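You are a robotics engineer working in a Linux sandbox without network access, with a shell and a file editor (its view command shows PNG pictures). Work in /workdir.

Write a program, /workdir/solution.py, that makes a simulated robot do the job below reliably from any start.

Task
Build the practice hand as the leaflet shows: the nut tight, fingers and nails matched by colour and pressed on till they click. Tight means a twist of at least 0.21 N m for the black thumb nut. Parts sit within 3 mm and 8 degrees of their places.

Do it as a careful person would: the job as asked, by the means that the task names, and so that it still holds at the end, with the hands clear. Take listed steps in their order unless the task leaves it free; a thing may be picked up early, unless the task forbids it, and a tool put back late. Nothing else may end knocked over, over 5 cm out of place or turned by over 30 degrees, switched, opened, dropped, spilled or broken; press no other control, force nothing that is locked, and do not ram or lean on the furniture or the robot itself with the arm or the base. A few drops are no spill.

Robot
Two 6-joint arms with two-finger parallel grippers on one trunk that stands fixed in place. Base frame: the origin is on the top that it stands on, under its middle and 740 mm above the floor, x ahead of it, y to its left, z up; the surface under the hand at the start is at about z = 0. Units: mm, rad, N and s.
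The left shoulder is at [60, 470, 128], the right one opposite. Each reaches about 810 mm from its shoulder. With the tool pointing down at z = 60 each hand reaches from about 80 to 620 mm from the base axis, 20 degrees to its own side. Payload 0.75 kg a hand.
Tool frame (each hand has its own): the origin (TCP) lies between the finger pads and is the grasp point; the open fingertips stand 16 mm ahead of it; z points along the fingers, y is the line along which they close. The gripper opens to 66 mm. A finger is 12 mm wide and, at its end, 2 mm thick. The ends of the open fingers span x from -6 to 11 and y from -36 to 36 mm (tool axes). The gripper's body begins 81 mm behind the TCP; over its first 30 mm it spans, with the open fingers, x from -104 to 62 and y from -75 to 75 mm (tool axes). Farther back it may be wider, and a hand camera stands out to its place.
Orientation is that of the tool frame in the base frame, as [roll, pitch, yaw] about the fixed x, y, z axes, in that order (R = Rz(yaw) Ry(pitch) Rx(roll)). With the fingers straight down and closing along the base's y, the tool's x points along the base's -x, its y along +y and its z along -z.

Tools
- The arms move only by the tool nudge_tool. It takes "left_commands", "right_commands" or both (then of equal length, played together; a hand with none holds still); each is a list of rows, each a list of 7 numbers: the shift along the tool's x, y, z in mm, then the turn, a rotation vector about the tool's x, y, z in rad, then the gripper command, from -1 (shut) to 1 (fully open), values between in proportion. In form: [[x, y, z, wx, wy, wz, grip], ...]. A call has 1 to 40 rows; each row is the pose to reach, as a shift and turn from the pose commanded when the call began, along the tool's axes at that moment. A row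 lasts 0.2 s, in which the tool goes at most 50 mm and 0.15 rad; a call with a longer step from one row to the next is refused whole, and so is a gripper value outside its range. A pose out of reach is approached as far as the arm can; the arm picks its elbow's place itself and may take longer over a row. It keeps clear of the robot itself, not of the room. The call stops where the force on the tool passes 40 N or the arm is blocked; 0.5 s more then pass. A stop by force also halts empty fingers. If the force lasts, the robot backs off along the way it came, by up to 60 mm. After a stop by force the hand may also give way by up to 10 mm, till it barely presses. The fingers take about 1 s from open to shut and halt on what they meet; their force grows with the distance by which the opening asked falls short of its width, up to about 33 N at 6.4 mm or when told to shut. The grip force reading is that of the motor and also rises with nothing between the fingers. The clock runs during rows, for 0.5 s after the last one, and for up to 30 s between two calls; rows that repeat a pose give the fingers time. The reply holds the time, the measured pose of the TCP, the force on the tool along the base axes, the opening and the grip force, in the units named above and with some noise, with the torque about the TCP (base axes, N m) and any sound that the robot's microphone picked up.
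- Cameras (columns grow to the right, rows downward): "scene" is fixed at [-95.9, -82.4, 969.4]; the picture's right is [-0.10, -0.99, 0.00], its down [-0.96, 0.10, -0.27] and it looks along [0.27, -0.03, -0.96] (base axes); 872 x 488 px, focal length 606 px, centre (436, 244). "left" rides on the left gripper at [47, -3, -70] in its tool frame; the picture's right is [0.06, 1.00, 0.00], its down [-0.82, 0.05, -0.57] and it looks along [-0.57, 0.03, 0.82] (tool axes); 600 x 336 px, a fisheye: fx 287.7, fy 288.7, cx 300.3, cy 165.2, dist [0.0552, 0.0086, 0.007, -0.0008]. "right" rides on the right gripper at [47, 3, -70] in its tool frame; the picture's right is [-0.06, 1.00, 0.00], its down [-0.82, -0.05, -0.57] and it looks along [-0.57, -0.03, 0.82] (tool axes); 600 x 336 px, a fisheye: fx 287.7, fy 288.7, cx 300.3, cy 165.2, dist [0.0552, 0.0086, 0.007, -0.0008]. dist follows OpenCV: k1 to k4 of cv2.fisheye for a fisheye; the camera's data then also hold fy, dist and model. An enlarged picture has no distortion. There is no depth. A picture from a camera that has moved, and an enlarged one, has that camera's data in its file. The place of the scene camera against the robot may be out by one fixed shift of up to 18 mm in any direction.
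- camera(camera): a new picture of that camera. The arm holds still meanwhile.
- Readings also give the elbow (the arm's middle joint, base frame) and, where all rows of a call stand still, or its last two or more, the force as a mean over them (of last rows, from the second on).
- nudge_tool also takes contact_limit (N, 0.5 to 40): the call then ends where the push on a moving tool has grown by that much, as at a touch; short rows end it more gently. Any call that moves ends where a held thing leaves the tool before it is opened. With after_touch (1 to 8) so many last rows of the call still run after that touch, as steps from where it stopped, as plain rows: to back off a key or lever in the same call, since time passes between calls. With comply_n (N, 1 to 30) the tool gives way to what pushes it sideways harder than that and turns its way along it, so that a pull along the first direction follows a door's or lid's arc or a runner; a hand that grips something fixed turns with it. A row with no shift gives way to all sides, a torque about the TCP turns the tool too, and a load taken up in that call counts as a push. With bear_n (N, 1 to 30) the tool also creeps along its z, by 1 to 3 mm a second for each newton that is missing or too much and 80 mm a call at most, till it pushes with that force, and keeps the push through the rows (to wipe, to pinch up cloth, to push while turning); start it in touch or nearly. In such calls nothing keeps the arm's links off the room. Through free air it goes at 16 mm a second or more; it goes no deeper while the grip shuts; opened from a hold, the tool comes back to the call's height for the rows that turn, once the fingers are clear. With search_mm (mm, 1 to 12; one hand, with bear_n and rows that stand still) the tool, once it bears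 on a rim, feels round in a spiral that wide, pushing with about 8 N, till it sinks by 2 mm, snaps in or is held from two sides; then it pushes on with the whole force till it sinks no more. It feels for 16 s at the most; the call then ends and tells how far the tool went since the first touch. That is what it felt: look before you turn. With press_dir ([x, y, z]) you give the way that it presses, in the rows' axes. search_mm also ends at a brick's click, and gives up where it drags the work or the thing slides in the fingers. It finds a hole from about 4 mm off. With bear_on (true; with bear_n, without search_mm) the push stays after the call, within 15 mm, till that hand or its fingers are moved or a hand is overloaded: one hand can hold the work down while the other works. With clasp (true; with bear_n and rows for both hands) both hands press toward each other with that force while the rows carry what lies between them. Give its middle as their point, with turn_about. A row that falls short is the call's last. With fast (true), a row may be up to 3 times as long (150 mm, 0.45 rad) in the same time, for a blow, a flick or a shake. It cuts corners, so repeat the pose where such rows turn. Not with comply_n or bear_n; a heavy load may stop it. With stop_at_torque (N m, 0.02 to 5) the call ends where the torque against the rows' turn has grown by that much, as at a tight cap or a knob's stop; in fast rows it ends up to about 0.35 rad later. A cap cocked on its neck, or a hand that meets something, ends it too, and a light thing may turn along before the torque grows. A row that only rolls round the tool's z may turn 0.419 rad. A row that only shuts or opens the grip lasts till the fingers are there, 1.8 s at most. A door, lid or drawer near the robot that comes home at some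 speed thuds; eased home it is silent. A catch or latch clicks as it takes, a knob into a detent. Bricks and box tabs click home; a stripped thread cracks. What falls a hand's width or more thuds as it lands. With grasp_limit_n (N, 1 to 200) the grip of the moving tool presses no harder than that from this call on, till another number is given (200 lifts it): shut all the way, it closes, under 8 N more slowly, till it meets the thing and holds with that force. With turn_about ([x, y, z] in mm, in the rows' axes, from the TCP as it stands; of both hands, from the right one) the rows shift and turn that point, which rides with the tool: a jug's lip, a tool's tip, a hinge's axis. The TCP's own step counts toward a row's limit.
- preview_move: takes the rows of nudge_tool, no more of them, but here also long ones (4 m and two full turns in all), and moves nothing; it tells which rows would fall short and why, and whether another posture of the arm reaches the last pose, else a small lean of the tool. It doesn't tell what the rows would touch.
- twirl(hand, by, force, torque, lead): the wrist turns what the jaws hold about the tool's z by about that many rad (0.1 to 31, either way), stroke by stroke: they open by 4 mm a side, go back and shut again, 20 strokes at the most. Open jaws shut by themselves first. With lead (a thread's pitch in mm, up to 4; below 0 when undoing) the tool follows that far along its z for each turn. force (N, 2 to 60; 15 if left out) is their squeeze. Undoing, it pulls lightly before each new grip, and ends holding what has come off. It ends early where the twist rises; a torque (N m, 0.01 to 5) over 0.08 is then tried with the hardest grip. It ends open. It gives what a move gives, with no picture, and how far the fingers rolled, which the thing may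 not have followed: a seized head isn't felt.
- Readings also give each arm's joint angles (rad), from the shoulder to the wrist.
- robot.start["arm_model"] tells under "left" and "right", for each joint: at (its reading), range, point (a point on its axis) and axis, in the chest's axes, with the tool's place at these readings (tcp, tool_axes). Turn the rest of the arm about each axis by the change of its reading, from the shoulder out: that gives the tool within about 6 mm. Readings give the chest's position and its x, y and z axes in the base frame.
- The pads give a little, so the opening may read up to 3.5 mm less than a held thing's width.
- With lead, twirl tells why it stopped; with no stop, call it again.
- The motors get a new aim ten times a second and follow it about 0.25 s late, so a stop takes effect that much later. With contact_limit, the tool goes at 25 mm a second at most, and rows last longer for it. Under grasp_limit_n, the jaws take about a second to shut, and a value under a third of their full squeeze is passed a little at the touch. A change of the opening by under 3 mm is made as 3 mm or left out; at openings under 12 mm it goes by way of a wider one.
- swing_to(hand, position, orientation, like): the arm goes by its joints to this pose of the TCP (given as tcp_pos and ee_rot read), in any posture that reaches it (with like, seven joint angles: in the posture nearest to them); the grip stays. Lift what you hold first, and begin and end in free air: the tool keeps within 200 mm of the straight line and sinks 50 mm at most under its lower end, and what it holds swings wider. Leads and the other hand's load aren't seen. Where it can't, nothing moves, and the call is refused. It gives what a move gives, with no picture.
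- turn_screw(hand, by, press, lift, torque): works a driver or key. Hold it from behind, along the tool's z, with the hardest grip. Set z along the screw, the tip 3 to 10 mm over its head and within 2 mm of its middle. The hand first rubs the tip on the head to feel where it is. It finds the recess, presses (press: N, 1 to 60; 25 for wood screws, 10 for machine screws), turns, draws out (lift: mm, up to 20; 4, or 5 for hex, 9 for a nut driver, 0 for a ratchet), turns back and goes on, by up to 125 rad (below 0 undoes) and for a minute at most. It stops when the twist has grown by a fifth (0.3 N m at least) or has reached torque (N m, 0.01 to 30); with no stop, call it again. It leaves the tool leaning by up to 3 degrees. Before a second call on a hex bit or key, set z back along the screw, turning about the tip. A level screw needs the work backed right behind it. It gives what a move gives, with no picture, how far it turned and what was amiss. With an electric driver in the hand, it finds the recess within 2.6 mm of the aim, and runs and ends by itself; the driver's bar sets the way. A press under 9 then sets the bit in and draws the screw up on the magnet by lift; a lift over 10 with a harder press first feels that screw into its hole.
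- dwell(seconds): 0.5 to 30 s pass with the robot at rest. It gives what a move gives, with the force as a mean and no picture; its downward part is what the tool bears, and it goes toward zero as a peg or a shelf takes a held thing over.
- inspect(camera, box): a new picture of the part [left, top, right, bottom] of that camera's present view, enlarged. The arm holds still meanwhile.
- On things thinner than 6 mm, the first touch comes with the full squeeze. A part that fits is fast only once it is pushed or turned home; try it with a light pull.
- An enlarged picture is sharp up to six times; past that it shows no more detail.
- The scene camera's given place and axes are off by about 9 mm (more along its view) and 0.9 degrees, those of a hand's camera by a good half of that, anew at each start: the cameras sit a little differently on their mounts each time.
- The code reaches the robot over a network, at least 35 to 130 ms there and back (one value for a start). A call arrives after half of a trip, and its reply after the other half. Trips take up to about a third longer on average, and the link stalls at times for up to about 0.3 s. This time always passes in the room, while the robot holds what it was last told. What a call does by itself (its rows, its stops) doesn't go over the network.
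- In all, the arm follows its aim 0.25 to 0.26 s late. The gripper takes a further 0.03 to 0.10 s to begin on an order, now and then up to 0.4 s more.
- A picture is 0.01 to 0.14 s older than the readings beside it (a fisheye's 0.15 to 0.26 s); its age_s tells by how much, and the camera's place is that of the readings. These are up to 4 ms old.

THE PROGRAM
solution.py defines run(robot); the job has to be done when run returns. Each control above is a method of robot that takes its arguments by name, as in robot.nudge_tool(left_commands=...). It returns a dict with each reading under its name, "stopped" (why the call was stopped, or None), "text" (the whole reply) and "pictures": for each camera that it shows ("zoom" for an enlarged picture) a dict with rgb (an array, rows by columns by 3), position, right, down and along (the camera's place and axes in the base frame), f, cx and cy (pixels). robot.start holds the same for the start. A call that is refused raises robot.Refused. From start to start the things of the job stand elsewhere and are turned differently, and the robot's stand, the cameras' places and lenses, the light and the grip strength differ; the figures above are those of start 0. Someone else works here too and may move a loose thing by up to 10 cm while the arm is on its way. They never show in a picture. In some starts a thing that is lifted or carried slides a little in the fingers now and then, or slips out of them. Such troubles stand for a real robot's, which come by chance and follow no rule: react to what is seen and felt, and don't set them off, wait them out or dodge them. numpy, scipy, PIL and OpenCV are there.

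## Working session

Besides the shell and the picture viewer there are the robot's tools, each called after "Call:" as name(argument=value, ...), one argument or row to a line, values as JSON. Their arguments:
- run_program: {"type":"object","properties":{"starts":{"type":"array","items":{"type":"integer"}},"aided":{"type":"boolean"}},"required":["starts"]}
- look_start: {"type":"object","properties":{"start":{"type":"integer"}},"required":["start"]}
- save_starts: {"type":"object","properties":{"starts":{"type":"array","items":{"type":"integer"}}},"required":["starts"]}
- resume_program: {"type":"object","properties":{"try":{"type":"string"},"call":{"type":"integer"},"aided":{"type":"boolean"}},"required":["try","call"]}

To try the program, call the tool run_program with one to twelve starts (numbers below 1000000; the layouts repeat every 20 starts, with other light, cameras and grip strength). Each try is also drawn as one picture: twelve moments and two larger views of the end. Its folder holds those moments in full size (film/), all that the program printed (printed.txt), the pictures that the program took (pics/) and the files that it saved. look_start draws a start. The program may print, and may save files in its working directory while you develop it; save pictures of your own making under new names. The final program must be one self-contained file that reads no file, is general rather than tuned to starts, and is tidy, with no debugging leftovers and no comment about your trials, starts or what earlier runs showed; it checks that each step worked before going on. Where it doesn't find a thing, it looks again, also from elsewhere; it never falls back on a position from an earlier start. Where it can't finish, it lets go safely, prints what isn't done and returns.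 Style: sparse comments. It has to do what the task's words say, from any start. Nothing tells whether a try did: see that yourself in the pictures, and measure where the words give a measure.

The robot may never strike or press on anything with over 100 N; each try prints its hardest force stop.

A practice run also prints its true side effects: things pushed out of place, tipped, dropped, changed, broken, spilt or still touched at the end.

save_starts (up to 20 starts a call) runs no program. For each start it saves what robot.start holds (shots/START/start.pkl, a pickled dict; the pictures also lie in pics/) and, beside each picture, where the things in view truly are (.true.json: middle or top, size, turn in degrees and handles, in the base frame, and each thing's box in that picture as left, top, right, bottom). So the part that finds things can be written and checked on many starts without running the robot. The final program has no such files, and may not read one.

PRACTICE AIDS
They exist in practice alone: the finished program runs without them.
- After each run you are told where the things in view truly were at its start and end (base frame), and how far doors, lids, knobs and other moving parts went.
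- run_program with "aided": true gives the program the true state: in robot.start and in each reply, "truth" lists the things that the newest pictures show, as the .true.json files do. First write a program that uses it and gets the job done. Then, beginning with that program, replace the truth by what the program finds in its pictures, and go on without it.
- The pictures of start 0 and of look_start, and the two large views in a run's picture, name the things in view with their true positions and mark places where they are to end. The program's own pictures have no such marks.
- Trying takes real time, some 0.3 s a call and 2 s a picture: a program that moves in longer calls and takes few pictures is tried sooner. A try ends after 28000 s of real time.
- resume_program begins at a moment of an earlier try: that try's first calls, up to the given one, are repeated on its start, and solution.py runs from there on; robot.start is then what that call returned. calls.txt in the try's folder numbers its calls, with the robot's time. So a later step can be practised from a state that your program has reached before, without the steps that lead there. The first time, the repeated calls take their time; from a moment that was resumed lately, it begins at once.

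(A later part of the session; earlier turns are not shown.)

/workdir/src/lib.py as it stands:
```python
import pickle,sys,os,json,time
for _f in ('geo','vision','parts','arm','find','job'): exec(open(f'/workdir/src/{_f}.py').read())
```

```bash
cd /workdir/src; sed -n 351,690p job.py; cat dbg.py
```

```text
        arm.lift(25, 10)
        return True

    def roll_over(self, arm, part):
        """Sets a finger that lay on its side or back down with the tool tilted, so that it drops a quarter turn on."""
        def worth(place):
            T = place @ tilted
            free = min(norm((U[:3, 3] - apply(place, part.middle))[:2]) - p.size for p, U in self.places(part).items())
            return min(arm.margin(T) / .2, arm.margin(shift(z=90) @ T) / .2, self.room(arm, T, part.opening, part), free / 50)
        way = -np.sign(roll_of(part, self.at[part]))
        tilted = shift(z=1.5) @ turned(rx(way * 46 * DEG), AXIS) @ down(20, 0, AXIS[2], np.pi * (arm.grasp[0, 0] > 0))
        place = max((self.at[PLATE] @ flat(x, s * y, BOARD_TOP, a * DEG) @ shift(*-part.middle[:2]) for x in range(-160, 30, 30)
                     for y in (150, 180, 210, 240) for s in (-1, 1) for a in range(0, 360, 45)), key=worth)
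        self.travel(arm, shift(z=16) @ place @ tilted, 130)
        self.descend(arm, place @ tilted)
        arm.load, self.at[part] = None, place
        self.dropped.add(part)
        arm.jaws_to(arm.width + 6)
        arm.move(*(place @ shift(0, -way * y, z) @ tilted for y, z in ((12, 4), (20, 50))), speed=6, free=False)

    def put_back(self, arm):
        """Sets the held part down where it lay, as level as the room there allows."""
        part = arm.load
        if not part:
            return
        for share in (1, .7, .4, 0):
            T = self.at[part] @ arm.grasp @ twist(share * untwist(inv(arm.held @ arm.grasp)))
            T = shift(z=apply(self.at[part], part.hull)[:, 2].min() - apply(T @ arm.held, part.hull)[:, 2].min()) @ T
            if arm.margin(T) > 0 and self.room(arm, T, part.width, part) > .3:
                break
        try:
            self.travel(arm, shift(z=16) @ T, 112)
            self.descend(arm, T)
        except Trouble as trouble:
            print(f"On the way back: {trouble}.")
        self.dropped.add(part)
        self.release(arm, part)

    def release(self, arm, part, opening=None):
        arm.load = None
        arm.jaws_to(opening or part.leeway)
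        arm.lift(28 if part.colour else max(35, STUD_TOP + 20 - arm.tip[2]))

    # ------------------------------------------------------------ putting on

    def home(self, part, turn=0):
        return self.built[part.parent] @ part.home @ spun(turn)

    def put_on(self, part):
        """Fits a part, taking it up anew where it slips or will not go on; tells whether it is fast."""
        for _ in range(6):
            home = None
            try:
                home = self.home(part, self.fetch(part))
                self.busy.clicked = False
                if part.colour:
                    self.measure_parent(self.busy, part)
                self.insert(self.busy, part, home)
                self.busy.rest()
            except Slip as slip:
                print(f"Once more: {slip}.")
            except Trouble as trouble:
                if part not in self.at:
                    raise
                print(f"Once more: {trouble}.")
                self.put_back(self.busy)
                continue
            arm = self.busy
            T = arm.tool @ arm.held
            over = home is not None and norm((T - self.at[PLATE] @ home)[:2, 3]) < 4
            self.release(arm, part)
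            if over and self.secure(arm, part, home):
                return arm.clicked or not part.colour
            self.dropped.add(part)
            self.at[part] = levelled(T, part.middle) if over else flat(*T[:2, 3], floor_of(part), yaw_of(T))
        raise Trouble(f"the {part.name} could not be fitted")

    def measure_parent(self, arm, part):
        """Measures the peg or slot from beside it, where the held part leaves it in sight."""
        parent = part.parent
        beside = self.at[PLATE] @ self.home(part) @ shift(18, 0, 22) @ inv(arm.held)
        self.travel(arm, beside, 100)
        arm.settle(beside, within=3)
        view = self.sight(arm, self.home(part)[:3, 3])
        found = refind(view.behind(self.things(parent, part)), parent.features, self.at[PLATE] @ self.built[parent],
                       (.7, .7, .3, .3, .3, .5), part.home[:3, 3])
        if found.share() > FAIR:
            self.built[parent] = inv(self.at[PLATE]) @ found.T

    def insert(self, arm, part, home):
        """Lines the part up and lowers it; where it catches, it is lifted and tried a little aside."""
        mouth = home[:3, 3] if part.colour else np.array([0, 0, STUD_TOP])
        nose_up = turned(ry(-2 * DEG * (part in NAILS)), (0, 0, -part.rise))
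        height, aside = part.rise, 4 * (part in FINGERS) * (self.at[PLATE] @ home)[:2, 0]  # away from the palm's edge
        for peck in PECKS * (.45 if part.colour else .8):
            for clear in (3.5, None) if part.colour else (10, 3.5, None):
                self.check_hold(arm)
                seat = self.at[PLATE] @ home @ shift(*peck) @ nose_up @ inv(arm.held)
                point = apply(arm.held, (0, 0, -part.rise) if part in NAILS else apply(inv(home), (*mouth[:2], home[2, 3])))
                if arm.margin(shift(z=height) @ seat) < -.02:
                    raise Trouble(f"the {part.name} is held askew")
                if clear == 10:
                    self.travel(arm, shift(z=height + clear) @ seat, 112)
                elif clear:
                    arm.settle(shift(*aside / 2, height + clear) @ seat, point, 1, aside)
                if clear:
                    self.sight(arm, mouth)
            if part.colour:
                if self.plug(arm, seat, point, home, aside):
                    return
            else:
                arm.settle(shift(z=height + 3.5) @ seat, point, .45)
                left = self.lower(arm, seat, point, 4 if part is WASHER else 2)
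                if left < 2.2:
                    return
                height = min(arm.miss(seat, point)[1], part.rise)
        raise Trouble(f"the {part.name} would not go on")

    def lower(self, arm, seat, point, until):
        """Down the stud with a light push, wriggling where it catches; gives how far it stays over until."""
        stalls, last, trim, rise = 0, np.inf, np.zeros(2), arm.load.rise
        while True:
            miss = apply(arm.tool, point) - apply(seat, point)
            stalls = stalls + 1 if miss[2] > last - 1.5 else 0
            if miss[2] < until + 2.2 * bool(stalls) or stalls > 4 * (miss[2] < rise - 3) or arm.adrift:
                return miss[2] - until
            trim, last = np.clip(trim - .5 * miss[:2], -3, 3), miss[2]
            T = shift(*trim, miss[2] - (7 if miss[2] > rise - 3 else 14 if stalls else 10)) @ seat
            wriggle = [turned(rz(1.5 * DEG * d[0]), apply(T, point)) @ shift(*d) @ T
                       for d in ring(0, 0, 0, min(stalls, 3), 6, stalls)] if stalls > 1 else []
            arm.sink(T, *wriggle, T)

    def plug(self, arm, seat, point, home, aside):
        """Sets a finger or nail down gently until it stands true, and works it in; tells whether it is well in."""
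        rise, trim = arm.load.rise, np.zeros(2)
        for _ in range(6):
            arm.settle(shift(*trim, rise + 2.8) @ seat, point, .5, aside)
            arm.creep(arm.miss(seat, point)[1] - rise + 2)
            miss = apply(arm.tool, point) - apply(seat, point)
            if norm(miss[:2]) < .6 or miss[2] < rise - 1.8:
                break
            trim = np.clip(trim - .4 * miss[:2], -1, 1)
        for enough in (3, 1.2):
            for force in (5, 8, 11, 14, 17, 20, 23):
                height = arm.miss(seat, point)[1]
                if height < enough or force > 12 and height > rise - .6 or arm.clicked or not arm.push(force, .024):
                    break
            arm.rest()
            if arm.clicked:
                return True
            self.sight(arm, home[:3, 3])
            x, y, z = (inv(self.at[PLATE] @ home) @ arm.tool @ arm.held)[:3, 3]
            if arm.clicked or z < rise - (1.4 if np.hypot(x, y) < .6 and force > 20 else 2.2):
                return True
            if z > rise - .8 or np.hypot(x, y) > 1.5:
                break
        return False

    def secure(self, arm, part, home):
        """Presses a finger or nail until it clicks, and tells whether the part sits in its place."""
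        for force, back in ((28, .8), (31, 2), (31, -.5), (34, 1)):
            if not part.colour or arm.clicked:
                break
            self.mend(part)
            off = self.offset(arm, part, home @ shift(z=2))
            if off is None or norm(off[:2]) > 3:
                return False
            if part in FINGERS and abs(off[5]) > 1.5 * DEG:
                self.release(self.pinch(part, home), part)
            arm.clicked = self.press(part, home @ shift(-back * (part in NAILS)), force)
        for _ in range(2):
            off = self.offset(arm, part, home)
            if part.colour or off is not None and norm(off[:2]) < 2.5 and off[2] < 2.8 and norm(off[3:5]) < 6 * DEG:
                self.built[part] = home if off is None else home @ flat(*off[:2], 0, off[5])
                return True
            arm.lift(20)
        return False

    def mend(self, near):
        """After a pop, presses the fitted fingers and nails, the likeliest first, until one clicks anew."""
        fitted = sorted((p for p in ORDER if p.colour and p not in self.todo),
                        key=lambda p: (p is not near.parent, norm((self.built[p] - self.home(near))[:2, 3])))
        for part in fitted + fitted[:1]:
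            if self.left.clicks + self.right.clicks >= len(fitted):
                return
            if part in FINGERS:
                self.release(self.pinch(part, self.built[part]), part)
            self.press(part, self.built[part] @ shift(-1. * (part in NAILS)), 33)
        self.todo += fitted[:len(fitted) - self.left.clicks - self.right.clicks]

    def offset(self, arm, part, place):
        """How the part lies against a place on the plate, or None where it is not seen there."""
        if norm(arm.tip - apply(self.at[PLATE] @ place, part.middle)) > 150:
            self.park(self.other(arm))
            self.travel(arm, self.at[PLATE] @ place @ shift(z=28) @ inv(arm.held), 110)
        view = self.sight(arm, apply(place, part.middle), 70, (part, place))
        T = self.at[PLATE] @ place
        found = refind(view.behind(self.things(part)), part.features, T, (1, 1, 2, 2, 2, 2), part.middle)
        return untwist(inv(T) @ found.T) if found.share() > FAIR else None

    def hover(self, part, place, ways):
        """Brings the open hand that suits best over one of these tool poses on a part; gives the arm and that pose."""
        def worth(way):
            arm, T = way[0], self.at[PLATE] @ way[1]
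            reach = min(arm.margin(T), arm.margin(shift(z=35) @ T)) / .12
            room = self.room(arm, shift(z=14) @ T, part.leeway, part)
            return min(reach, room) + .1 * (arm is self.right) - .01 * abs(arm.solve(T)[5] - arm.q[5])
        arm, T = max(((arm, place @ way) for arm in self.arms for way in ways), key=worth)
        self.park(self.other(arm))
        arm.jaws_to(part.leeway, 200)
        self.travel(arm, self.at[PLATE] @ shift(z=20) @ T, 100)
        self.sight(arm, place[:3, 3], 40, (part, place))
        return arm, self.at[PLATE] @ T

    def press(self, part, place, force):
        """Pushes on the part over its peg with the upright, shut jaws set across it; tells whether it clicked."""
        top = PAD_END + (14.5 if part in FINGERS else 6)
        arm, T = self.hover(part, place, [down(0, 0, top, a) for a in (-np.pi / 2, np.pi / 2)])
        arm.clicked = False
        arm.jaws_to(0)
        arm.settle(shift(z=7) @ T, within=.7)
        arm.creep(arm.miss(T)[1])
        for push in np.linspace(7, force, 8):
            if arm.clicked or arm.miss(T)[1] < -4 or not arm.push(push, .015):
                break
        arm.rest()
        arm.lift(32)
        arm.jaws_to(part.leeway)
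        return arm.clicked

    def pinch(self, part, place):
        """Shuts the jaws on the palm or a finger, which squares one that has not clicked yet; gives the arm."""
        arm, T = self.hover(part, place, [down(11 * (part in FINGERS), 0, 9, side) for side in (0, np.pi)])
        self.descend(arm, T)
        arm.jaws_to(0)
        arm.rest()
        return arm

    def straighten(self):
        """The palm has play on its pins: twists it until the nails lie as near to their places as they can."""
        for _ in range(4):
            self.park(*self.arms)
            skew, worst = self.measure_hand()
            if worst < 2 or abs(skew) < .3 * DEG:
                return
            arm, way = self.pinch(PALM, self.built[PALM]), np.sign(skew)
            for _ in range(24):
                arm.play([arm.aim + [0, 0, 0, 0, 0, .008 * way]] * 3)
                if abs(arm.torque[2]) > 1.7 or self.measure_hand()[0] * way < .25 * DEG:
                    break
            arm.rest()
            self.release(arm, PALM)

    def measure_hand(self):
        """The angle by which the nails as a whole are turned about the stud, and the most that one is off its place."""
        view, marks = self.close_up(self.at[PLATE]), []
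        plate = refind(view.behind(self.things(PLATE)), PLATE.features, self.at[PLATE], (3, 3, 2, .2, .2, 2), PLATE.middle).T
        for finger, nail in zip(FINGERS, NAILS):
            place, middle = PALM.home @ finger.home, apply(nail.home, nail.middle)
            feats = finger.features + [f.moved(nail.home) for f in nail.features]
            found = refind(view, feats, plate @ place, (1.5, 2.5, .3, .2, .2, 3))
            if found.share() > FAIR:
                self.built[finger] = inv(plate) @ found.T
                self.built[nail] = self.built[finger] @ nail.home
                marks.append((apply(inv(place) @ self.built[finger], middle)[1], norm(apply(place, middle)[:2])))
        aside, levers = np.transpose(marks or [(0, 1)])
        skew = min(np.linspace(-3, 3, 121) * DEG, key=lambda a: np.abs(aside - a * levers).max())
        self.built[PALM] = PALM.home @ pose(rz(skew))
        return skew, np.abs(aside).max()

    # ------------------------------------------------------------ the nut

    def screw_down(self, arm):
        """Runs the nut down its thread stroke by stroke; tells whether it came tight."""
        self.park(self.left)
        arm.jaws_to(NUT.opening, 200)
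        self.travel(arm, self.at[PLATE] @ NUT.home @ down(0, 0, 30, 200 * DEG), 120)
        self.sight(arm, (0, 0, STUD_TOP), 70)
        friction, twists, stops = [], [], 0
        for _ in range(18):
            self.grip_nut(arm, -TIP[0] - .5)
            if arm.roll(STROKE, .1, PITCH * (STROKE - arm.q[5]) / 2 / np.pi, stop_at_torque=.12):
                friction.append(arm.torque[2])
                continue
            self.grip_nut(arm, -.7)
            stops += 1
            if self.built[NUT][2, 3] < NUT_SEAT + 2.5 or stops > 2:
                twists.append(self.tighten(arm, np.clip(np.median(friction or [.1]), .03, .2)))
                if max(twists) > TIGHT + .07 or len(twists) > 2 and max(twists) > TIGHT + .02:
                    break
        self.release(arm, NUT)
        return max(twists, default=0) > TIGHT

    def grip_nut(self, arm, offset):
        """Takes the nut across two flats with the wrist wound back."""
        for _ in range(4):
            arm.jaws_to(NUT.opening)
            arm.resync()
            arm.roll(-STROKE, .4)
            nut = self.at[PLATE] @ self.built[NUT]
            found = refind(arm.look(around(NUT, nut, 5)), NUT.features, nut, (2, 2, 1.5, .5, .5, 12), NUT.middle)
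            if found.share() < FAIR:
                arm.lift(max(STUD_TOP + 20 - arm.tip[2], 3))
                self.sight(arm, (0, 0, STUD_TOP), 70)
                continue
            nut = levelled(found.T, NUT.middle)
            self.at[PLATE] = shift(*(nut - self.at[PLATE])[:2, 3]) @ self.at[PLATE]
            self.built[NUT] = inv(self.at[PLATE]) @ nut
            turns = [arm.solve(nut @ spun(a) @ down(offset, 0, 7.5)) for a in range(15, 360, 30)]
            T = arm.pose_at(min(turns, key=lambda q: abs(q[5] + STROKE - .17)))
            side, height = arm.miss(T)
            if side > .9 or abs(height) > 2:
                arm.settle(T, within=.6)
                arm.rest()
            else:
                arm.roll(arm.solve(T)[5], .1)
            arm.jaws_to(0)
            if abs(arm.width - NUT.width) < 3.5:
                return
        raise Trouble("the thumb nut could not be gripped on its stud")

    def tighten(self, arm, friction):
        """Twists on in small steps; gives the most that it held, less the wrist's own friction."""
        twists = [0.]
        while len(twists) < 26 and np.mean(twists[-2:]) < TIGHT + .13:
            arm.play([arm.aim + [0, 0, 0, 0, 0, .025]] * 3)
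            twists.append(arm.torque[2] - friction)
        arm.roll(arm.q[5], .1)
        return np.convolve(twists, [.5, .5]).max()


def run(robot):
    job = Job(robot)
    try:
        job.get_ready()
        job.build()
    except Exception as trouble:
        print(f"Stopped: {trouble}.")
    job.finish()
    print(f"Not done: {', '.join(part.name for part in job.todo)}." if job.todo else "The practice hand is built.")


import pickle, time, os, traceback
class Rec:
    def __init__(s, robot):
        s.r, s.start, s.Refused, s.log, s.n = robot, robot.start, robot.Refused, [], 0
        s.log.append(('start', {}, {k: v for k, v in robot.start.items() if k != 'pictures'}))
        s.log[0][2]['pictures'] = {k: {a: b for a, b in p.items() if a != 'rgb'} for k, p in robot.start['pictures'].items()}
        s.pics = 0; REC[:] = [s]
    def __getattr__(s, name):
        def call(**k):
            s.n += 1
            try: r = getattr(s.r, name)(**k)
            except s.Refused as e:
                note('REFUSED', s.n, name, str(e)[:200]); s.log.append((name, k, str(e))); raise
            o = {a: b for a, b in r.items() if a != 'pictures'}
            if r.get('pictures'):
                s.pics += 1
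                o['pictures'] = {a: dict({c: d for c, d in p.items() if c != 'rgb'}, n=s.pics) for a, p in r['pictures'].items()}
            s.log.append((name, k, o))
            if r.get('stopped'): note('STOP', s.n, name, r['stopped'][:110])
            odd = [l for l in r['text'].split('\n') if name not in ('inspect', 'camera') and not 'every row' in l and not l.startswith(('t:', 'left_', 'right_', 'chest')) and 'joints allow' not in l and not l.startswith(('stops so far', 'stopped in row'))]
            if odd: note('  #', s.n, name, ' / '.join(odd)[:400])
            return r
        return call
    def save(s): pickle.dump(s.log, open('log.pkl', 'wb'))
REC, T0 = [], time.time()
np.set_printoptions(precision=2, suppress=True, linewidth=200, legacy='1.25')
ALL = [PLATE] + ORDER; BY = {p.name: p for p in ALL}
def checkpoint(job, tag):
    n = job.robot.n + getattr(job, 'n0', 0)
    st = dict(arms={a.name: {k: v for k, v in vars(a).items() if k not in ('robot', 'lens', 'reply', 'load')} for a in job.arms},
              load={a.name: a.load and a.load.name for a in job.arms}, todo=[p.name for p in job.todo], dropped=[p.name for p in job.dropped],
              scene_cam=job.scene_cam, at={p.name: T for p, T in job.at.items()}, built={p.name: T for p, T in job.built.items()},
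              scene_lens=dict(job.scene_lens), lens={a.name: {k: v for k, v in a.lens.items() if k != 'rgb'} for a in job.arms}, n=n)
    st['scene_lens']['rgb'] = st['scene_lens']['rgb'][:, :, :0]
    pickle.dump(st, open(f'st_{tag}.pkl', 'wb')); note(f'== {tag} call {n} cpu {time.process_time():.0f} wall {time.time() - T0:.0f}', *[a.bias for a in job.arms])
def restore(robot, path):
    st = pickle.load(open(path, 'rb'))
    robot.start = dict(robot.start, pictures=dict(st['lens'], scene=st['scene_lens']))
    for a in st['arms']:
        if a + '_tcp_pos' not in robot.start:
            robot.start.update({k: v for k, v in robot.r.dwell(seconds=.5).items() if k != 'pictures'}); robot.n += 1
    job = Job(robot); job.n0 = st['n']; job.scene_cam = st['scene_cam']
    for a in job.arms: vars(a).update(st['arms'][a.name]); a.load = BY.get(st.get('load', {}).get(a.name))
    job.at = {BY[k]: v for k, v in st['at'].items()}; job.built = {BY[k]: v for k, v in st['built'].items()}
    job.todo = [BY[k] for k in st['todo']] if 'todo' in st else [p for p in ORDER if p not in job.built]
    job.dropped = {BY[k] for k in st.get('dropped', ())}
    return job
VIEWS = [0]
def show(view, things, tag):
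    ims = []
    for pic in view.pictures[:3]:
        im = np.ascontiguousarray(np.clip(np.exp(pic.log) - 12, 0, 255).astype(np.uint8))
        for feats, T in things:
            S = sample_edges(view, feats, T, .4); p = pic.project(apply(inv(view.cam) @ T, S[:, :3]))
            for q in p[pic.shows(p, 0)]: cv2.circle(im, (int(q[0] * 16), int(q[1] * 16)), 16, (0, 255, 255), -1, cv2.LINE_AA, 4)
        ims.append(im)
    VIEWS[0] += 1; os.makedirs('ov', exist_ok=True)
    cv2.imwrite(f'ov/{VIEWS[0]:03d}_{tag.replace(" ", "_")}.jpg', np.hstack(ims)[:, :, ::-1], [1, 80]); return VIEWS[0]
def u6(T): return untwist(T) / np.repeat([1, DEG], 3)
def note(*a): print(*a, file=open('notes.txt', 'a'))
_refind, _search = refind, search
def refind(view, feats, T, sigma, pivot=(0, 0, 0), *a, **k):
    r = _refind(view, feats, T, sigma, pivot, *a, **k)
    name = next((p.name for p in ALL + list(ROLLED.values()) if p.features is feats), 'asm'); n = show(view, [(feats, r.T)], name)
    note(f'  ov{n} {name} {r.share():.2f} d', u6(inv(T @ shift(*pivot)) @ r.T @ shift(*pivot)), ' '.join(f'{x} {r.count(x)}/{(r.names == x).sum()}' for x in dict.fromkeys(r.names)))
    return r
def search(view, part, area, floor, *a, **k):
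    r = _search(view, part, area, floor, *a, **k)
    n = show(view, [(part.features, r.T)] if r else [], part.name) if view.pictures[0].size[0] == 600 else '-'
    col = r and part in FINGERS and colour_at(view, apply(r.T, ring(0, 0, 16.8, 2, 8)))
    note(f'  ov{n} search {part.name}{" rolled" * (part in ROLLED.values())} floor {floor:.0f}', r and (apply(r.T, part.middle), round(yaw_of(r.T) / DEG, 1), round(tilt_of(r.T) / DEG, 1), round(np.arctan2(r.T[2, 1], r.T[2, 2]) / DEG), round(part.match(r), 2), col))
    return r
def spy(cls, name, after, before=None):
    f = getattr(cls, name) if cls else globals()[name]
    def g(*a, **k):
        n = REC[0].n
        if before: before(*a, **k)
        try: r = f(*a, **k)
        except Exception as e:
            if name in ('fetch', 'insert', 'measure_parent', 'get_ready', 'build'): note('EXC', name, repr(e), 'call', REC[0].n, 'tips', [x.tip for x in a[0].arms])
            if name in ('get_ready', 'build') and not isinstance(e, Trouble): print(traceback.format_exc()[-900:])
            raise
        if after: after(r, REC[0].n - n, *a, **k)
        return r
    setattr(cls, name, g) if cls else globals().update({name: g})
spy(Arm, 'settle', lambda ok, n, s, T, point=TIP, *a, **k: note('  settle', ok, n, np.array(s.miss(T, point)), logr(s.tool[:3, :3] @ T[:3, :3].T) / DEG, (s.slack * 1000).round().astype(int).tolist()))
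spy(Arm, 'sink', lambda ok, n, s, *a, **k: note('    sink', s.tip, s.force, s.width))
spy(Job, 'lower', lambda r, n, s, arm, *a: note('  lower', round(r, 1), arm.force))
spy(Job, 'fetch', lambda r, n, s, part: note('picked', part.name, s.busy.name, 'width', s.busy.width, 'tip in part', apply(inv(s.busy.held), TIP), 'tilt', round(tilt_of(DOWN @ s.busy.held) / DEG, 1), 'camera x', round(inv(s.busy.held)[0, 0], 2)))
spy(Job, 'pick', lambda r, n, s, arm, part, grip: (not r or roll_of(part, s.at[part])) and note('pick', r, part.name, arm.width, 'roll', roll_of(part, s.at[part]) / DEG, 'tool tilt', tilt_of(arm.tool @ DOWN) / DEG))
spy(Job, 'roll_over', lambda r, n, s, arm, part: note('rolled', part.name, u6(inv(s.at[PLATE]) @ s.at[part])))
spy(Job, 'measure_hand', lambda r, n, s: note('hand skew', round(r[0] / DEG, 2), 'worst', round(r[1], 1), np.array([apply(inv(PALM.home @ p.parent.home @ p.home) @ s.built[p], p.middle)[1] for p in NAILS]), 'torque', s.right.torque[2], s.left.torque[2]))
spy(Job, 'pinch', lambda r, n, s, part, place: note('pinched', part.name, r.name, r.width))
spy(Job, 'straighten', None, lambda s: checkpoint(s, 'straighten'))
spy(Job, 'descend', lambda r, n, s, arm, T: note('  descend', np.array(arm.miss(T))))
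spy(Job, 'offset', lambda r, n, s, arm, part, *a: note('offset', part.name, r is not None and r / np.repeat([1, DEG], 3), 'clicked', arm.clicked))
spy(Job, 'press', lambda r, n, s, part, place, f: note('pressed', part.name, r, 'place', (s.at[PLATE] @ place)[:3, 3]))
spy(Arm, 'push', lambda ok, n, s, d, *a: note('    push', round(d, 1), s.tip, s.force, s.width))
spy(Job, 'plug', lambda r, n, s, arm, seat, point, home, *a: note('plug', r, u6(inv(s.at[PLATE] @ home) @ arm.tool @ arm.held)))
spy(Job, 'plug', None, lambda s, arm, seat, point, home, *a: CUR.update(seat=seat, point=point, R=(s.at[PLATE] @ home)[:3, :3]))
CUR = {}
spy(Arm, 'creep', lambda ok, n, s, d: CUR and s.load and s.load.colour and note('  touch', CUR['R'].T @ (apply(s.tool, CUR['point']) - apply(CUR['seat'], CUR['point'])), s.force[2]))
spy(Job, 'grip_nut', lambda r, n, s, arm, o: note('  nut', u6(s.built[NUT])[2:5], arm.width, s.at[PLATE][:2, 3]))
spy(Job, 'tighten', lambda r, n, s, arm, f: note('tighten', r, 'friction', f, np.array([l[2]['right_torque'][2] for l in REC[0].log[-n:]])))
spy(Job, 'put_on', None, lambda s, part: checkpoint(s, part.name.replace(' ', '_')))
spy(Job, 'choose_grip', lambda r, n, s, arm, part: r[0] > -3 and note('  grip', arm.name, round(r[0], 2), u6(r[1])[:3], round(tilt_of(r[1] @ DOWN) / DEG), r[2]))
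spy(Job, 'screw_down', None, lambda s, arm: checkpoint(s, 'screw'))
spy(Job, 'finish', None, lambda s: checkpoint(s, 'end'))
spy(Job, 'find_plate', lambda r, n, s: note('plate', u6(s.at[PLATE])))
spy(Job, 'put_back', None, lambda s, arm: arm.load and note('put_back', arm.load.name, u6(arm.grasp @ arm.held)))
spy(None, 'calibrate_joints', lambda r, n, arm, *a: note('  calibrated', arm.name, round(r, 1), arm.offset / DEG, arm.mount[:3, 3]))
for _n in ('insert', 'measure_parent', 'get_ready', 'build'): spy(Job, _n, None)
_run = run
def run(robot):
    robot = Rec(robot)
    try: globals().get('test', _run)(robot)
    finally: robot.save()
```

```bash
cd /workdir; cat dev/off.py dev/sv.py dev/ov.py dev/replay.py; cd runs; ls 058_start59 058_start59/pics | head -40; grep -n -E "search" 058_start59/notes.txt | head -40
```

```text
import pickle,glob,json,sys
exec(open('/workdir/src/lib.py').read())
np.set_printoptions(precision=2, suppress=True, linewidth=200)
ALL=[PLATE,BLOCK,PALM,WASHER,NUT]+FINGERS+NAILS; BY={p.name:p for p in ALL}
def u6(T): return untwist(T)/np.repeat([1,DEG],3)
def looks(run, st):
    """Hand-camera views of a run, in order."""
    L=pickle.load(open(f'/workdir/runs/{run}/log.pkl','rb')); S=pickle.load(open(f'/workdir/runs/{st}','rb'))
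    files=sorted(f for f in glob.glob(f'/workdir/runs/{run}/pics/*.png') if not f.split('/')[-1].startswith('000'))
    key=lambda p:(p['f'],p['cx'],p['cy'],tuple(p['position'])); files={key(json.load(open(f[:-3]+'json'))):f for f in files}
    out=[]; prev=None; width={'left':66,'right':66}
    for i,(n,k,r) in enumerate(L):
        if isinstance(r,dict):
            for s in width: width[s]=r.get(s+'_width',width[s])
        if n=='inspect' and k['camera']!='scene':
            p=dict(r['pictures']['zoom']); p['rgb']=cv2.imread(files[key(p)])[:,:,::-1]; A=S['arms'][k['camera']]
            if prev!=i-1 or out[-1]['side']!=k['camera']:
                q=inverse(inv(A['shoulder'])@camera_pose(p)@inv(A['given_mount'])); tool=A['base']@forward(q+A['offset'])
                out.append(dict(call=i,pics=[],tool=tool,cam=tool@A['mount'],width=width[k['camera']],side=k['camera']))
            out[-1]['pics'].append(p); prev=i
    for o in out: o['view']=View([Picture(p) for p in o['pics']],o['cam'],[(jaws(o['width'],None),o['tool'])])
    return out,S
def resid(view,feats,T):
    """Mean outward offset (mm) of the found edges, by feature name."""
    S=sample_edges(view,feats,T,.4); m,st,gr,seen=find_edges(view,S,T,.5)
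    e=-((apply(T,S[:,:3])-view.cam[:3,3])*m).sum(1); ok=seen&(st>.06); names=np.array([f.name for f in feats])[S[:,11].astype(int)]
    return {str(n):round(float(np.median(e[ok&(names==n)])),2) for n in dict.fromkeys(names) if (ok&(names==n)).sum()>4}
def surveys(run):
    """Scene views of a run: lists of consecutive scene pictures."""
    L=pickle.load(open(f'/workdir/runs/{run}/log.pkl','rb')); S=pickle.load(open(f'/workdir/runs/{run}/st_end.pkl','rb'))
    files=sorted(f for f in glob.glob(f'/workdir/runs/{run}/pics/*.png') if not f.split('/')[-1].startswith('000'))
    key=lambda p:(p['f'],p['cx'],p['cy'],tuple(p['position'])); F={}
    for f in files: F.setdefault(key(json.load(open(f[:-3]+'json'))),[]).append(f)
    out=[]; prev=None
    for i,(n,k,r) in enumerate(L):
        if n=='inspect' and k['camera']=='scene':
            p=dict(r['pictures']['zoom']); p['file']=F[key(p)].pop(0); p['rgb']=cv2.imread(p['file'])[:,:,::-1]
            if prev!=i-1: out.append([])
            out[-1].append(p); prev=i
    return [(View([Picture(p) for p in ps],S['scene_cam']),ps) for ps in out if len(ps)==4]
import sys,time
exec(open('/workdir/dev/off.py').read())
NAMES={'pink wrist block':BLOCK,'practice palm':PALM,'wrist washer':WASHER,'black thumb nut':NUT,'practice thumb':FINGERS[0],'index finger':FINGERS[1],'middle finger':FINGERS[2],'ring finger':FINGERS[3],'little finger':FINGERS[4],'black trainer plate':PLATE}
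NAMES.update({c+' false nail':n for c,n in zip(TONES,NAILS)})
def truth(run):
    s=int(run.split('start')[1])%20
    return {NAMES[t['name']]:t for t in json.load(open(f'/workdir/shots/{s}/pics/000_scene.true.json'))['things'] if t['name'] in NAMES}
def first(run):
    S=pickle.load(open(f'/workdir/runs/{run}/st_pink_block.pkl','rb')); v,ps=surveys(run)[0]; tr=truth(run)
    P=S['at']['plate']; t=tr[PLATE]
    M=P@shift(*PLATE.middle[:2])@inv(flat(*t['centre'][:2],0,(t['yaw']+90)*DEG))
    return v,{p:apply(M,t['centre']) for p,t in tr.items()},S
RUNS=[r.split('/')[-2] for r in sorted(glob.glob('/workdir/runs/05[01]_*/st_pink_block.pkl'))]
if __name__=='__main__':
    for run in RUNS:
        v,tr,S=first(run); out=[]
        for name in sys.argv[1:]:
            p=BY[name]; t0=time.time(); r=search(v,p,(-20,440,-450,420),floor_of(p))
            e=r and p in tr and norm((apply(r.T,p.middle)-tr[p])[:2])
            out.append(f'{name}: '+(f'{p.match(r):.2f} err {e:.0f} '+' '.join(f'{r.share(k):.2f}' for k in p.keys) if r else 'None')+f' ({time.time()-t0:.1f}s)')
        print(run,' | '.join(out),flush=True)
import sys,glob,cv2,numpy as np
sys.path.insert(0,'/workdir/dev'); from pv import sheet
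ims=[];lab=[]
for a in sys.argv[2].split(','):
    n,*k=a.split(':'); f=glob.glob(f'{sys.argv[1]}/ov/{int(n):03d}_*')[0]; im=cv2.imread(f)[:,:,::-1]
    for j in (map(int,k) if k else range(im.shape[1]//600)): ims.append(im[:,600*j:600*j+600]); lab.append(f'{n}:{j}')
sheet(ims,'/workdir/v/a.png',int(sys.argv[3]) if len(sys.argv)>3 else 3,lab,int(sys.argv[4]) if len(sys.argv)>4 else 450)
"""Replays a logged run through a version of the code; hooks may evaluate alternatives."""
import pickle,glob,json,sys,cv2,numpy as np
def load_code(ver):
    G={}
    src=''.join(open(f'/workdir/src/{f}{ver}.py').read() for f in ('geo','vision','parts','arm','find','job'))
    exec(compile(src,'sol','exec'),G); G['time']=type('T',(),{'sleep':staticmethod(lambda s:None)})
    return G
class Done(BaseException): pass
class Replay:
    class Refused(Exception): pass
    def __init__(s,run,last=10**9):
        s.L=pickle.load(open(f'/workdir/runs/{run}/log.pkl','rb')); s.i=0; s.last=last
        s.key=lambda p:(p['f'],p['cx'],p['cy'],tuple(p['position'])); s.F={}
        for f in sorted(glob.glob(f'/workdir/runs/{run}/pics/*.png'),key=lambda f:int(f.split('/')[-1].split('_')[0])):
            if not f.split('/')[-1].startswith('000'): s.F.setdefault(s.key(json.load(open(f[:-3]+'json'))),[]).append(f)
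        s.start=dict(s.L[0][2]); s.start['pictures']={k:dict(p,rgb=np.zeros((488,872,0))) for k,p in s.start['pictures'].items()}
    def __getattr__(s,name):
        def call(**k):
            s.i+=1
            if s.i>=min(len(s.L),s.last): raise Done('end')
            n,kk,r=s.L[s.i]
            if n!=name: raise Done(f'diverged at {s.i}: {name} vs {n}')
            if isinstance(r,str): raise s.Refused(r)
            if n=='inspect':
                p=dict(r['pictures']['zoom']); p['rgb']=cv2.imread(s.F[s.key(p)].pop(0))[:,:,::-1]; r=dict(r,pictures={'zoom':p})
            return r
        return call
058_start59:
calls.txt
film
film.png
log.pkl
notes.txt
ov
pics
printed.txt
solution.py
st_blue_finger.pkl
st_blue_nail.pkl
st_end.pkl
st_green_finger.pkl
st_orange_finger.pkl
st_orange_nail.pkl
st_palm.pkl
st_pink_block.pkl
st_pink_finger.pkl
st_pink_nail.pkl
st_screw.pkl
st_thumb_nut.pkl
st_washer.pkl
st_yellow_finger.pkl
st_yellow_nail.pkl

058_start59/pics:
000_left.json
000_left.png
000_right.json
000_right.png
000_scene.json
000_scene.png
006_zoom.json
006_zoom.png
007_zoom.json
007_zoom.png
011_zoom.json
011_zoom.png
012_zoom.json
10:  ov- search pink block floor 8 (array([147.94, 251.54,  18.14]), 34.0, 0.2, 0, 1.0, False)
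11:  ov- search palm floor 8 (array([287.67, 224.56,  20.61]), 0.8, 0.4, 0, 0.99, False)
12:  ov- search washer floor 16 (array([248.67, 141.04,  13.02]), -3.2, 0.1, 0, 1.0, False)
13:  ov- search thumb nut floor 8 (array([144.59, 129.88,  17.3 ]), 3.3, 0.0, 0, 0.89, False)
14:  ov- search blue finger floor 8 (array([ 303.5 , -153.22,   20.33]), -89.1, 0.1, 0, 1.0, 'blue')
15:  ov- search green finger floor 8 (array([ 359.42, -220.55,   15.89]), 94.9, 0.0, 0, 0.74, 'green')
16:  ov- search yellow finger floor 8 (array([ 355.41, -164.87,   20.64]), -89.2, 0.0, 0, 1.0, 'yellow')
17:  ov- search orange finger floor 8 (array([ 200.  , -164.34,   19.65]), -89.2, 0.1, 0, 0.71, 'orange')
18:  ov- search pink finger floor 8 (array([ 251.64, -155.  ,   20.4 ]), -89.1, 0.1, 0, 0.87, 'pink')
19:  ov- search blue nail floor 22 (array([ 202.35, -257.31,   22.95]), -85.6, 14.4, -8, 0.95, False)
20:  ov- search green nail floor 22 (array([ 358.26, -253.75,   25.27]), -87.6, 9.0, -9, 0.81, False)
21:  ov- search yellow nail floor 22 (array([ 254.8 , -256.5 ,   21.95]), -83.9, 17.5, -11, 0.97, False)
22:  ov- search orange nail floor 22 (array([ 306.29, -255.09,   23.09]), -88.3, 0.1, 0, 0.86, False)
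23:  ov- search pink nail floor 22 (array([ 150.29, -258.82,   17.22]), -89.2, 0.0, 0, 0.97, False)
28:  ov1 search pink block floor 8 (array([149.35, 252.07,  18.95]), 33.9, 0.1, 0, 0.73, False)
95:  ov22 search palm floor 10 (array([289.11, 224.69,  19.78]), 0.9, 0.3, 0, 0.97, False)
131:  ov32 search washer floor 12 (array([248.4 , 140.15,  17.93]), 10.4, 0.0, 0, 1.0, False)
159:  ov41 search thumb nut floor 10 (array([145.79, 131.21,  16.39]), 3.8, 0.0, 0, 0.7, False)
211:  ov59 search blue finger floor 12 (array([ 304.57, -154.7 ,   18.22]), -89.3, 0.2, 0, 1.0, 'blue')
254:  ov74 search green finger floor 7 (array([ 357.64, -218.32,   20.14]), 90.7, 10.2, 1, 0.61, 'green')
266:  ov76 search green finger floor 12 (array([ 357.69, -220.82,   27.12]), 90.6, 15.9, 1, 0.58, 'green')
267:  ov77 search green finger floor 0 (array([ 357.62, -219.07,   21.92]), 90.5, 13.4, 1, 0.58, 'green')
268:  ov78 search green finger floor 18 (array([ 357.7 , -221.13,   28.08]), 90.6, 16.3, 1, 0.58, 'green')
269:  ov79 search green finger floor 12 (array([ 357.88, -216.57,    8.57]), 92.9, 25.7, 1, 0.71, 'green')
276:  ov81 search green finger floor 0 (array([ 357.96, -216.13,    9.65]), 91.0, 10.4, 2, 0.71, 'green')
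283:  ov83 search green finger floor 1 (array([ 357.71, -217.12,   18.29]), 89.7, 5.9, -3, 0.58, 'green')
284:  ov84 search green finger floor 8 (array([ 357.27, -216.13,   14.6 ]), 88.9, 0.2, 0, 0.65, 'green')
295:  ov86 search green finger floor 8 (array([ 357.35, -219.67,   22.8 ]), 89.5, 10.6, 0, 0.58, 'green')
296:  ov87 search green finger floor 0 (array([ 357.84, -220.73,   15.23]), 90.6, 11.5, 0, 0.59, 'green')
297:  ov88 search green finger floor 18 (array([ 357.35, -219.65,   22.77]), 89.5, 10.6, 0, 0.58, 'green')
298:  ov89 search green finger floor 8 (array([ 357.71, -217.39,   13.95]), 91.8, 12.2, 5, 0.61, 'green')
309:  ov91 search green finger floor 9 (array([ 358.69, -220.75,   20.04]), 93.1, 0.0, 0, 0.61, 'green')
320:  ov93 search green finger floor 11 (array([ 357.58, -218.74,   21.2 ]), 90.3, 9.6, 1, 0.61, 'green')
331:  ov95 search green finger floor 13 (array([ 357.02, -221.62,   28.55]), 90.2, 15.3, 0, 0.61, 'green')
342:  ov97 search green finger floor 19 (array([ 357.54, -219.24,   15.15]), 91.2, 0.1, 0, 0.68, 'green')
353:  ov99 search green finger floor 8 (array([ 357.4 , -218.65,   10.08]), 90.7, 22.1, 0, 0.63, 'green')
361:  ov101 search green finger floor 2 (array([ 357.09, -217.84,   17.81]), 88.6, 3.9, -2, 0.69, 'green')
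372:  ov103 search green finger floor 10 (array([ 357.27, -220.14,   13.42]), 90.5, 17.1, -1, 0.59, 'green')
373:  ov104 search green finger floor 0 (array([ 357.2 , -221.29,   15.18]), 90.3, 18.7, -1, 0.65, 'green')
380:  ov106 search green finger floor 7 (array([ 357.46, -218.43,   20.39]), 90.0, 7.7, 0, 0.61, 'green')
```

```bash
cd /workdir/runs; grep -n -E "search" 058_start23/notes.txt | head -30; sed -n '/== washer/,$p' 058_start28/notes.txt | head -90
```

```text
10:  ov- search pink block floor 8 (array([ 78.94, 183.21,  17.87]), 35.8, 9.8, -5, 1.0, False)
11:  ov- search palm floor 8 (array([270.47, 183.51,  21.44]), -0.4, 0.3, 0, 0.98, False)
12:  ov- search washer floor 16 (array([229.28,  99.8 ,  16.69]), -4.5, 0.1, 0, 1.0, False)
13:  ov- search thumb nut floor 8 (array([158.39,  99.18,  18.9 ]), -1.0, 0.1, 0, 0.86, False)
14:  ov- search blue finger floor 8 (array([ 278.29, -194.25,   20.65]), -90.3, 0.1, 0, 1.0, 'blue')
15:  ov- search green finger floor 8 (array([ 329.48, -261.43,   26.32]), 93.7, 0.0, 0, 0.58, 'green')
16:  ov- search yellow finger floor 8 (array([ 330.86, -207.27,   18.31]), -90.3, 0.2, 0, 1.0, 'yellow')
17:  ov- search orange finger floor 8 (array([ 174.84, -203.24,   19.1 ]), -90.3, 0.2, 0, 0.79, 'orange')
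18:  ov- search pink finger floor 8 (array([ 226.5 , -194.98,   20.3 ]), -90.2, 0.2, 0, 0.91, 'pink')
19:  ov- search blue nail floor 22 (array([ 175.61, -296.68,   20.79]), -87.4, 11.5, -6, 1.0, False)
20:  ov- search green nail floor 22 (array([ 332.31, -297.57,   21.57]), -84.3, 12.7, -4, 1.0, False)
21:  ov- search yellow nail floor 22 (array([ 228.71, -297.65,   16.47]), -90.5, 0.2, 0, 1.0, False)
22:  ov- search orange nail floor 22 (array([ 280.91, -297.65,   17.8 ]), -90.4, 0.1, 0, 0.94, False)
23:  ov- search pink nail floor 22 (array([ 123.35, -296.37,   19.07]), -90.3, 0.1, 0, 1.0, False)
28:  ov1 search pink block floor 8 (array([ 79.25, 183.68,  16.85]), 35.9, 8.4, -4, 0.89, False)
66:  ov10 search palm floor 10 (array([271.15, 183.06,  19.54]), -0.4, 0.2, 0, 1.0, False)
101:  ov19 search washer floor 16 (array([229.53,  99.19,  18.04]), 6.2, 0.0, 0, 1.0, False)
129:  ov28 search thumb nut floor 11 (array([159.88,  99.59,  16.34]), -0.7, 0.0, 0, 0.61, False)
182:  ov46 search blue finger floor 12 (array([ 279.63, -195.06,   17.08]), -90.3, 0.0, 0, 1.0, 'blue')
222:  ov- search green finger floor 8 (array([ 329.69, -261.66,   26.33]), 93.7, 0.0, 0, 0.61, 'green')
226:  ov61 search green finger floor 18 (array([ 331.09, -264.51,   27.26]), 89.2, 14.7, 2, 0.58, 'green')
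227:  ov62 search green finger floor 8 (array([ 331.12, -262.48,   22.59]), 89.0, 12.6, 2, 0.65, 'green')
238:  ov64 search green finger floor 13 (array([ 330.95, -263.72,   28.38]), 89.4, 17.8, 1, 0.68, 'green')
249:  ov66 search green finger floor 19 (array([ 331.35, -262.25,   23.66]), 89.3, 16.6, 1, 0.66, 'green')
260:  ov68 search green finger floor 17 (array([ 330.72, -263.6 ,   28.51]), 88.6, 18.6, 1, 0.59, 'green')
261:  ov69 search green finger floor 8 (array([ 331.01, -263.31,   27.26]), 89.3, 18.0, 0, 0.58, 'green')
262:  ov70 search green finger floor 0 (array([ 331.3 , -261.22,   18.87]), 89.6, 13.6, 1, 0.64, 'green')
273:  ov72 search green finger floor 13 (array([ 332.3 , -263.26,   16.97]), 92.0, 0.1, 0, 0.71, 'green')
284:  ov74 search green finger floor 7 (array([ 330.78, -262.96,   22.53]), 88.6, 11.6, 2, 0.61, 'green')
295:  ov76 search green finger floor 16 (array([ 332.07, -265.17,   21.69]), 91.7, 0.1, 0, 0.74, 'green')
== washer call 139 cpu 18 wall 287 [-0.32 -0.13  0.54  0.18 -0.21  0.19] [-0.06  0.46 -0.38  0.35  0.07  0.03]
  grip left 0.87 [-9.3   0.   13.62] 25 0
  # 141 preview_move right hand would fall short: row 7, 8, 9, 10, 11, 12, 13 (row 7: the arm would meet the other arm; short by 76.0 mm and 0.367 rad; another posture of the arm reaches the last pose)
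  grip right 0.86 [-9.3   0.   13.62] 25 0
  grip left 0.87 [-9.3   0.   13.62] 25 0
  ov22 search washer floor 14 (array([244.31,  64.6 ,  17.31]), 1.5, 0.0, 0, 1.0, False)
  grip left 0.87 [-9.3   0.   13.62] 25 0
  ov23 washer 1.00 d [-0.02 -0.19  0.3   0.   -0.01  0.03] edge 57/57 hole 26/26
  settle True 2 [0.69 1.82] [-0.41 -0.08  0.07] [[-3, -29, -14, -3, 1, 0], [4, -2, -3, 3, 10, 5]]
    sink [244.12  64.92  18.24] [-0.8 -0.2  4. ] 36.1
    sink [244.08  64.4   17.32] [-0.2 -0.3  4.8] 36.1
  descend [1.38 0.45]
  ov24 washer 1.00 d [-0.24  0.01 -0.06 -0.15 -0.37 -0.09] edge 40/40 hole 26/26
picked washer left width 21.2 tip in part [-0.27 -0.01  0.87] tilt 24.5 camera x 0.91
  ov25 washer 1.00 d [-0.01 -0.01  0.02 -0.07 -0.07 -0.02] edge 40/40 hole 26/26
  ov26 asm 0.88 d [-0.09  0.33 -0.82  0.06  0.04  0.01] edge 117/152 post 53/53 top 15/25 stud 31/31 pin 25/25 hole 29/29 tab 57/67 peg 71/71
  settle True 1 [ 0.83 -2.09] [ 0.14  0.11 -0.08] [[-3, -32, -15, -3, 1, 0], [4, -7, -4, 3, 9, 5]]
  ov27 washer 1.00 d [ 0.   -0.    0.   -0.05 -0.06 -0.04] edge 40/40 hole 26/26
  ov28 asm 0.86 d [-0.12  0.   -0.1   0.02  0.01  0.  ] edge 118/153 post 53/53 top 15/25 stud 31/31 pin 17/25 hole 28/28 peg 70/70 tab 48/56
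  settle True 1 [ 0.29 -0.97] [ 0.16 -0.02 -0.  ] [[-2, -33, -15, -3, 0, 0], [4, -8, -4, 3, 9, 5]]
STOP 168 nudge_tool stopped in row 6 (left hand): the held thing left the tool; the commanded pose is now the measured one
EXC insert Slip('the washer slipped out') call 168 tips [array([323.59, -72.63,  77.55]), array([ 307.68, -420.66,  230.47])]
  ov29 asm 0.86 d [0.05 0.19 0.09 0.01 0.01 0.01] edge 172/212 post 74/74 top 23/38 stud 31/31 pin 6/25 hole 28/28 peg 103/103 tab 91/100
  ov30 washer 0.15 d [ 0.96  0.16 -0.29  0.03 -0.03 -0.12] edge 1/57 hole 9/11
offset washer False clicked False
  ov31 asm 0.84 d [ 0.17 -0.13  0.    0.   -0.01 -0.01] edge 177/223 post 81/81 top 23/40 stud 31/31 pin 4/25 hole 28/28 peg 113/113 tab 84/101
  ov32 washer 0.09 d [-0.07  0.28 -0.94  0.08  0.02 -0.12] edge 2/57 hole 4/8
offset washer False clicked False
  grip left 0.08 [-1.52  2.63 17.79] 10 60
  # 180 preview_move right hand would fall short: row 10, 11, 12, 13 (row 10: the arm would meet the other arm; short by 74.0 mm and 0.0 rad; no clear posture reaches the last pose from here; it does with the tool turned by [0.07, 0.262, 0.0] rad about the base axes)
  grip right 0.91 [ 3.15  1.82 17.72] 3 150
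  grip right 0.91 [ 3.15  1.82 17.72] 3 150
  ov33 search washer floor 77 None
  ov34 search washer floor 16 None
  ov35 search washer floor 8 None
  ov36 search washer floor 0 None
  ov37 search washer floor 30 None
  ov38 search washer floor 42 None
  ov39 search washer floor 54 (array([274.41, -31.98,  53.18]), 4.8, 0.0, 0, 0.45, False)
  ov40 search washer floor 62 None
  ov41 search washer floor 77 None
  ov42 search washer floor 16 None
  ov43 search washer floor 8 None
  ov44 search washer floor 0 None
  ov45 search washer floor 30 None
  ov46 search washer floor 42 None
  ov47 search washer floor 54 None
  ov48 search washer floor 62 None
  ov- search washer floor 16 (array([ 238.3 , -323.14,   17.02]), 7.1, 0.0, 0, 0.63, False)
  ov- search washer floor 8 (array([ 345.06, -328.74,    9.1 ]), -5.8, 0.0, 0, 0.58, False)
  grip left -2.22 [-0.   -3.63 17.72] 3 -90
  grip right 0.91 [ 1.82  3.15 17.72] 3 120
  grip right 0.91 [ 1.82  3.15 17.72] 3 120
  ov49 search washer floor 16 None
  ov50 search washer floor 8 None
  ov51 search washer floor 0 None
  ov52 search washer floor 30 None
  ov53 search washer floor 42 None
  ov54 search washer floor 54 None
  ov55 search washer floor 62 None
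  ov56 search washer floor 16 None
  ov57 search washer floor 8 None
  ov58 search washer floor 0 None
  ov59 search washer floor 30 None
  ov60 search washer floor 42 None
  ov61 search washer floor 54 (array([ 242.06, -327.04,   66.08]), 1.6, 50.6, -3, 0.52, False)
  ov62 search washer floor 62 None
  ov- search washer floor 16 (array([ 134.01, -321.18,   17.58]), 6.8, 0.0, 0, 0.65, False)
  ov- search washer floor 8 (array([ 135.03, -325.32,    9.79]), 2.5, 0.0, 0, 0.61, False)
  grip left -2.22 [-0.   -3.63 17.72] 3 -90
  grip right 0.91 [ 1.82  3.15 17.72] 3 120
  grip right 0.91 [ 1.82  3.15 17.72] 3 120
  ov63 search washer floor 17 None
  ov64 search washer floor 8 None
  ov65 search washer floor 0 None
  ov66 search washer floor 30 None
  ov67 search washer floor 42 None
  ov68 search washer floor 54 None
  ov69 search washer floor 62 None
  ov70 search washer floor 17 None
  ov71 search washer floor 8 None
  ov72 search washer floor 0 None
  ov73 search washer floor 30 None
  ov74 search washer floor 42 (array([ 137.9 , -325.48,   40.76]), 2.4, 43.3, -5, 0.48, False)
  ov75 search washer floor 54 None
  ov76 search washer floor 62 None
  ov- search washer floor 16 (array([ 186.22, -322.46,   15.91]), 6.8, 5.3, 5, 0.59, False)
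  ov- search washer floor 8 (array([ 344.57, -328.08,   10.14]), -6.3, 0.0, 0, 0.61, False)
  grip left -2.22 [ 1.82 -3.15 17.72] 3 -120
  grip right 0.9 [-0.    3.63 17.72] 3 90
```

```bash
cd /workdir/runs; python3 /workdir/dev/ov.py 058_start59 74:0,75:0,79:0,81:0 4 450; cp /workdir/v/a.png /workdir/v/b.png;  python3 /workdir/dev/ov.py 058_start28 27:0,28:1,29:0,30:0,31:0,32:0,33:0,41:0 4 450
```

```text
(no output)
```

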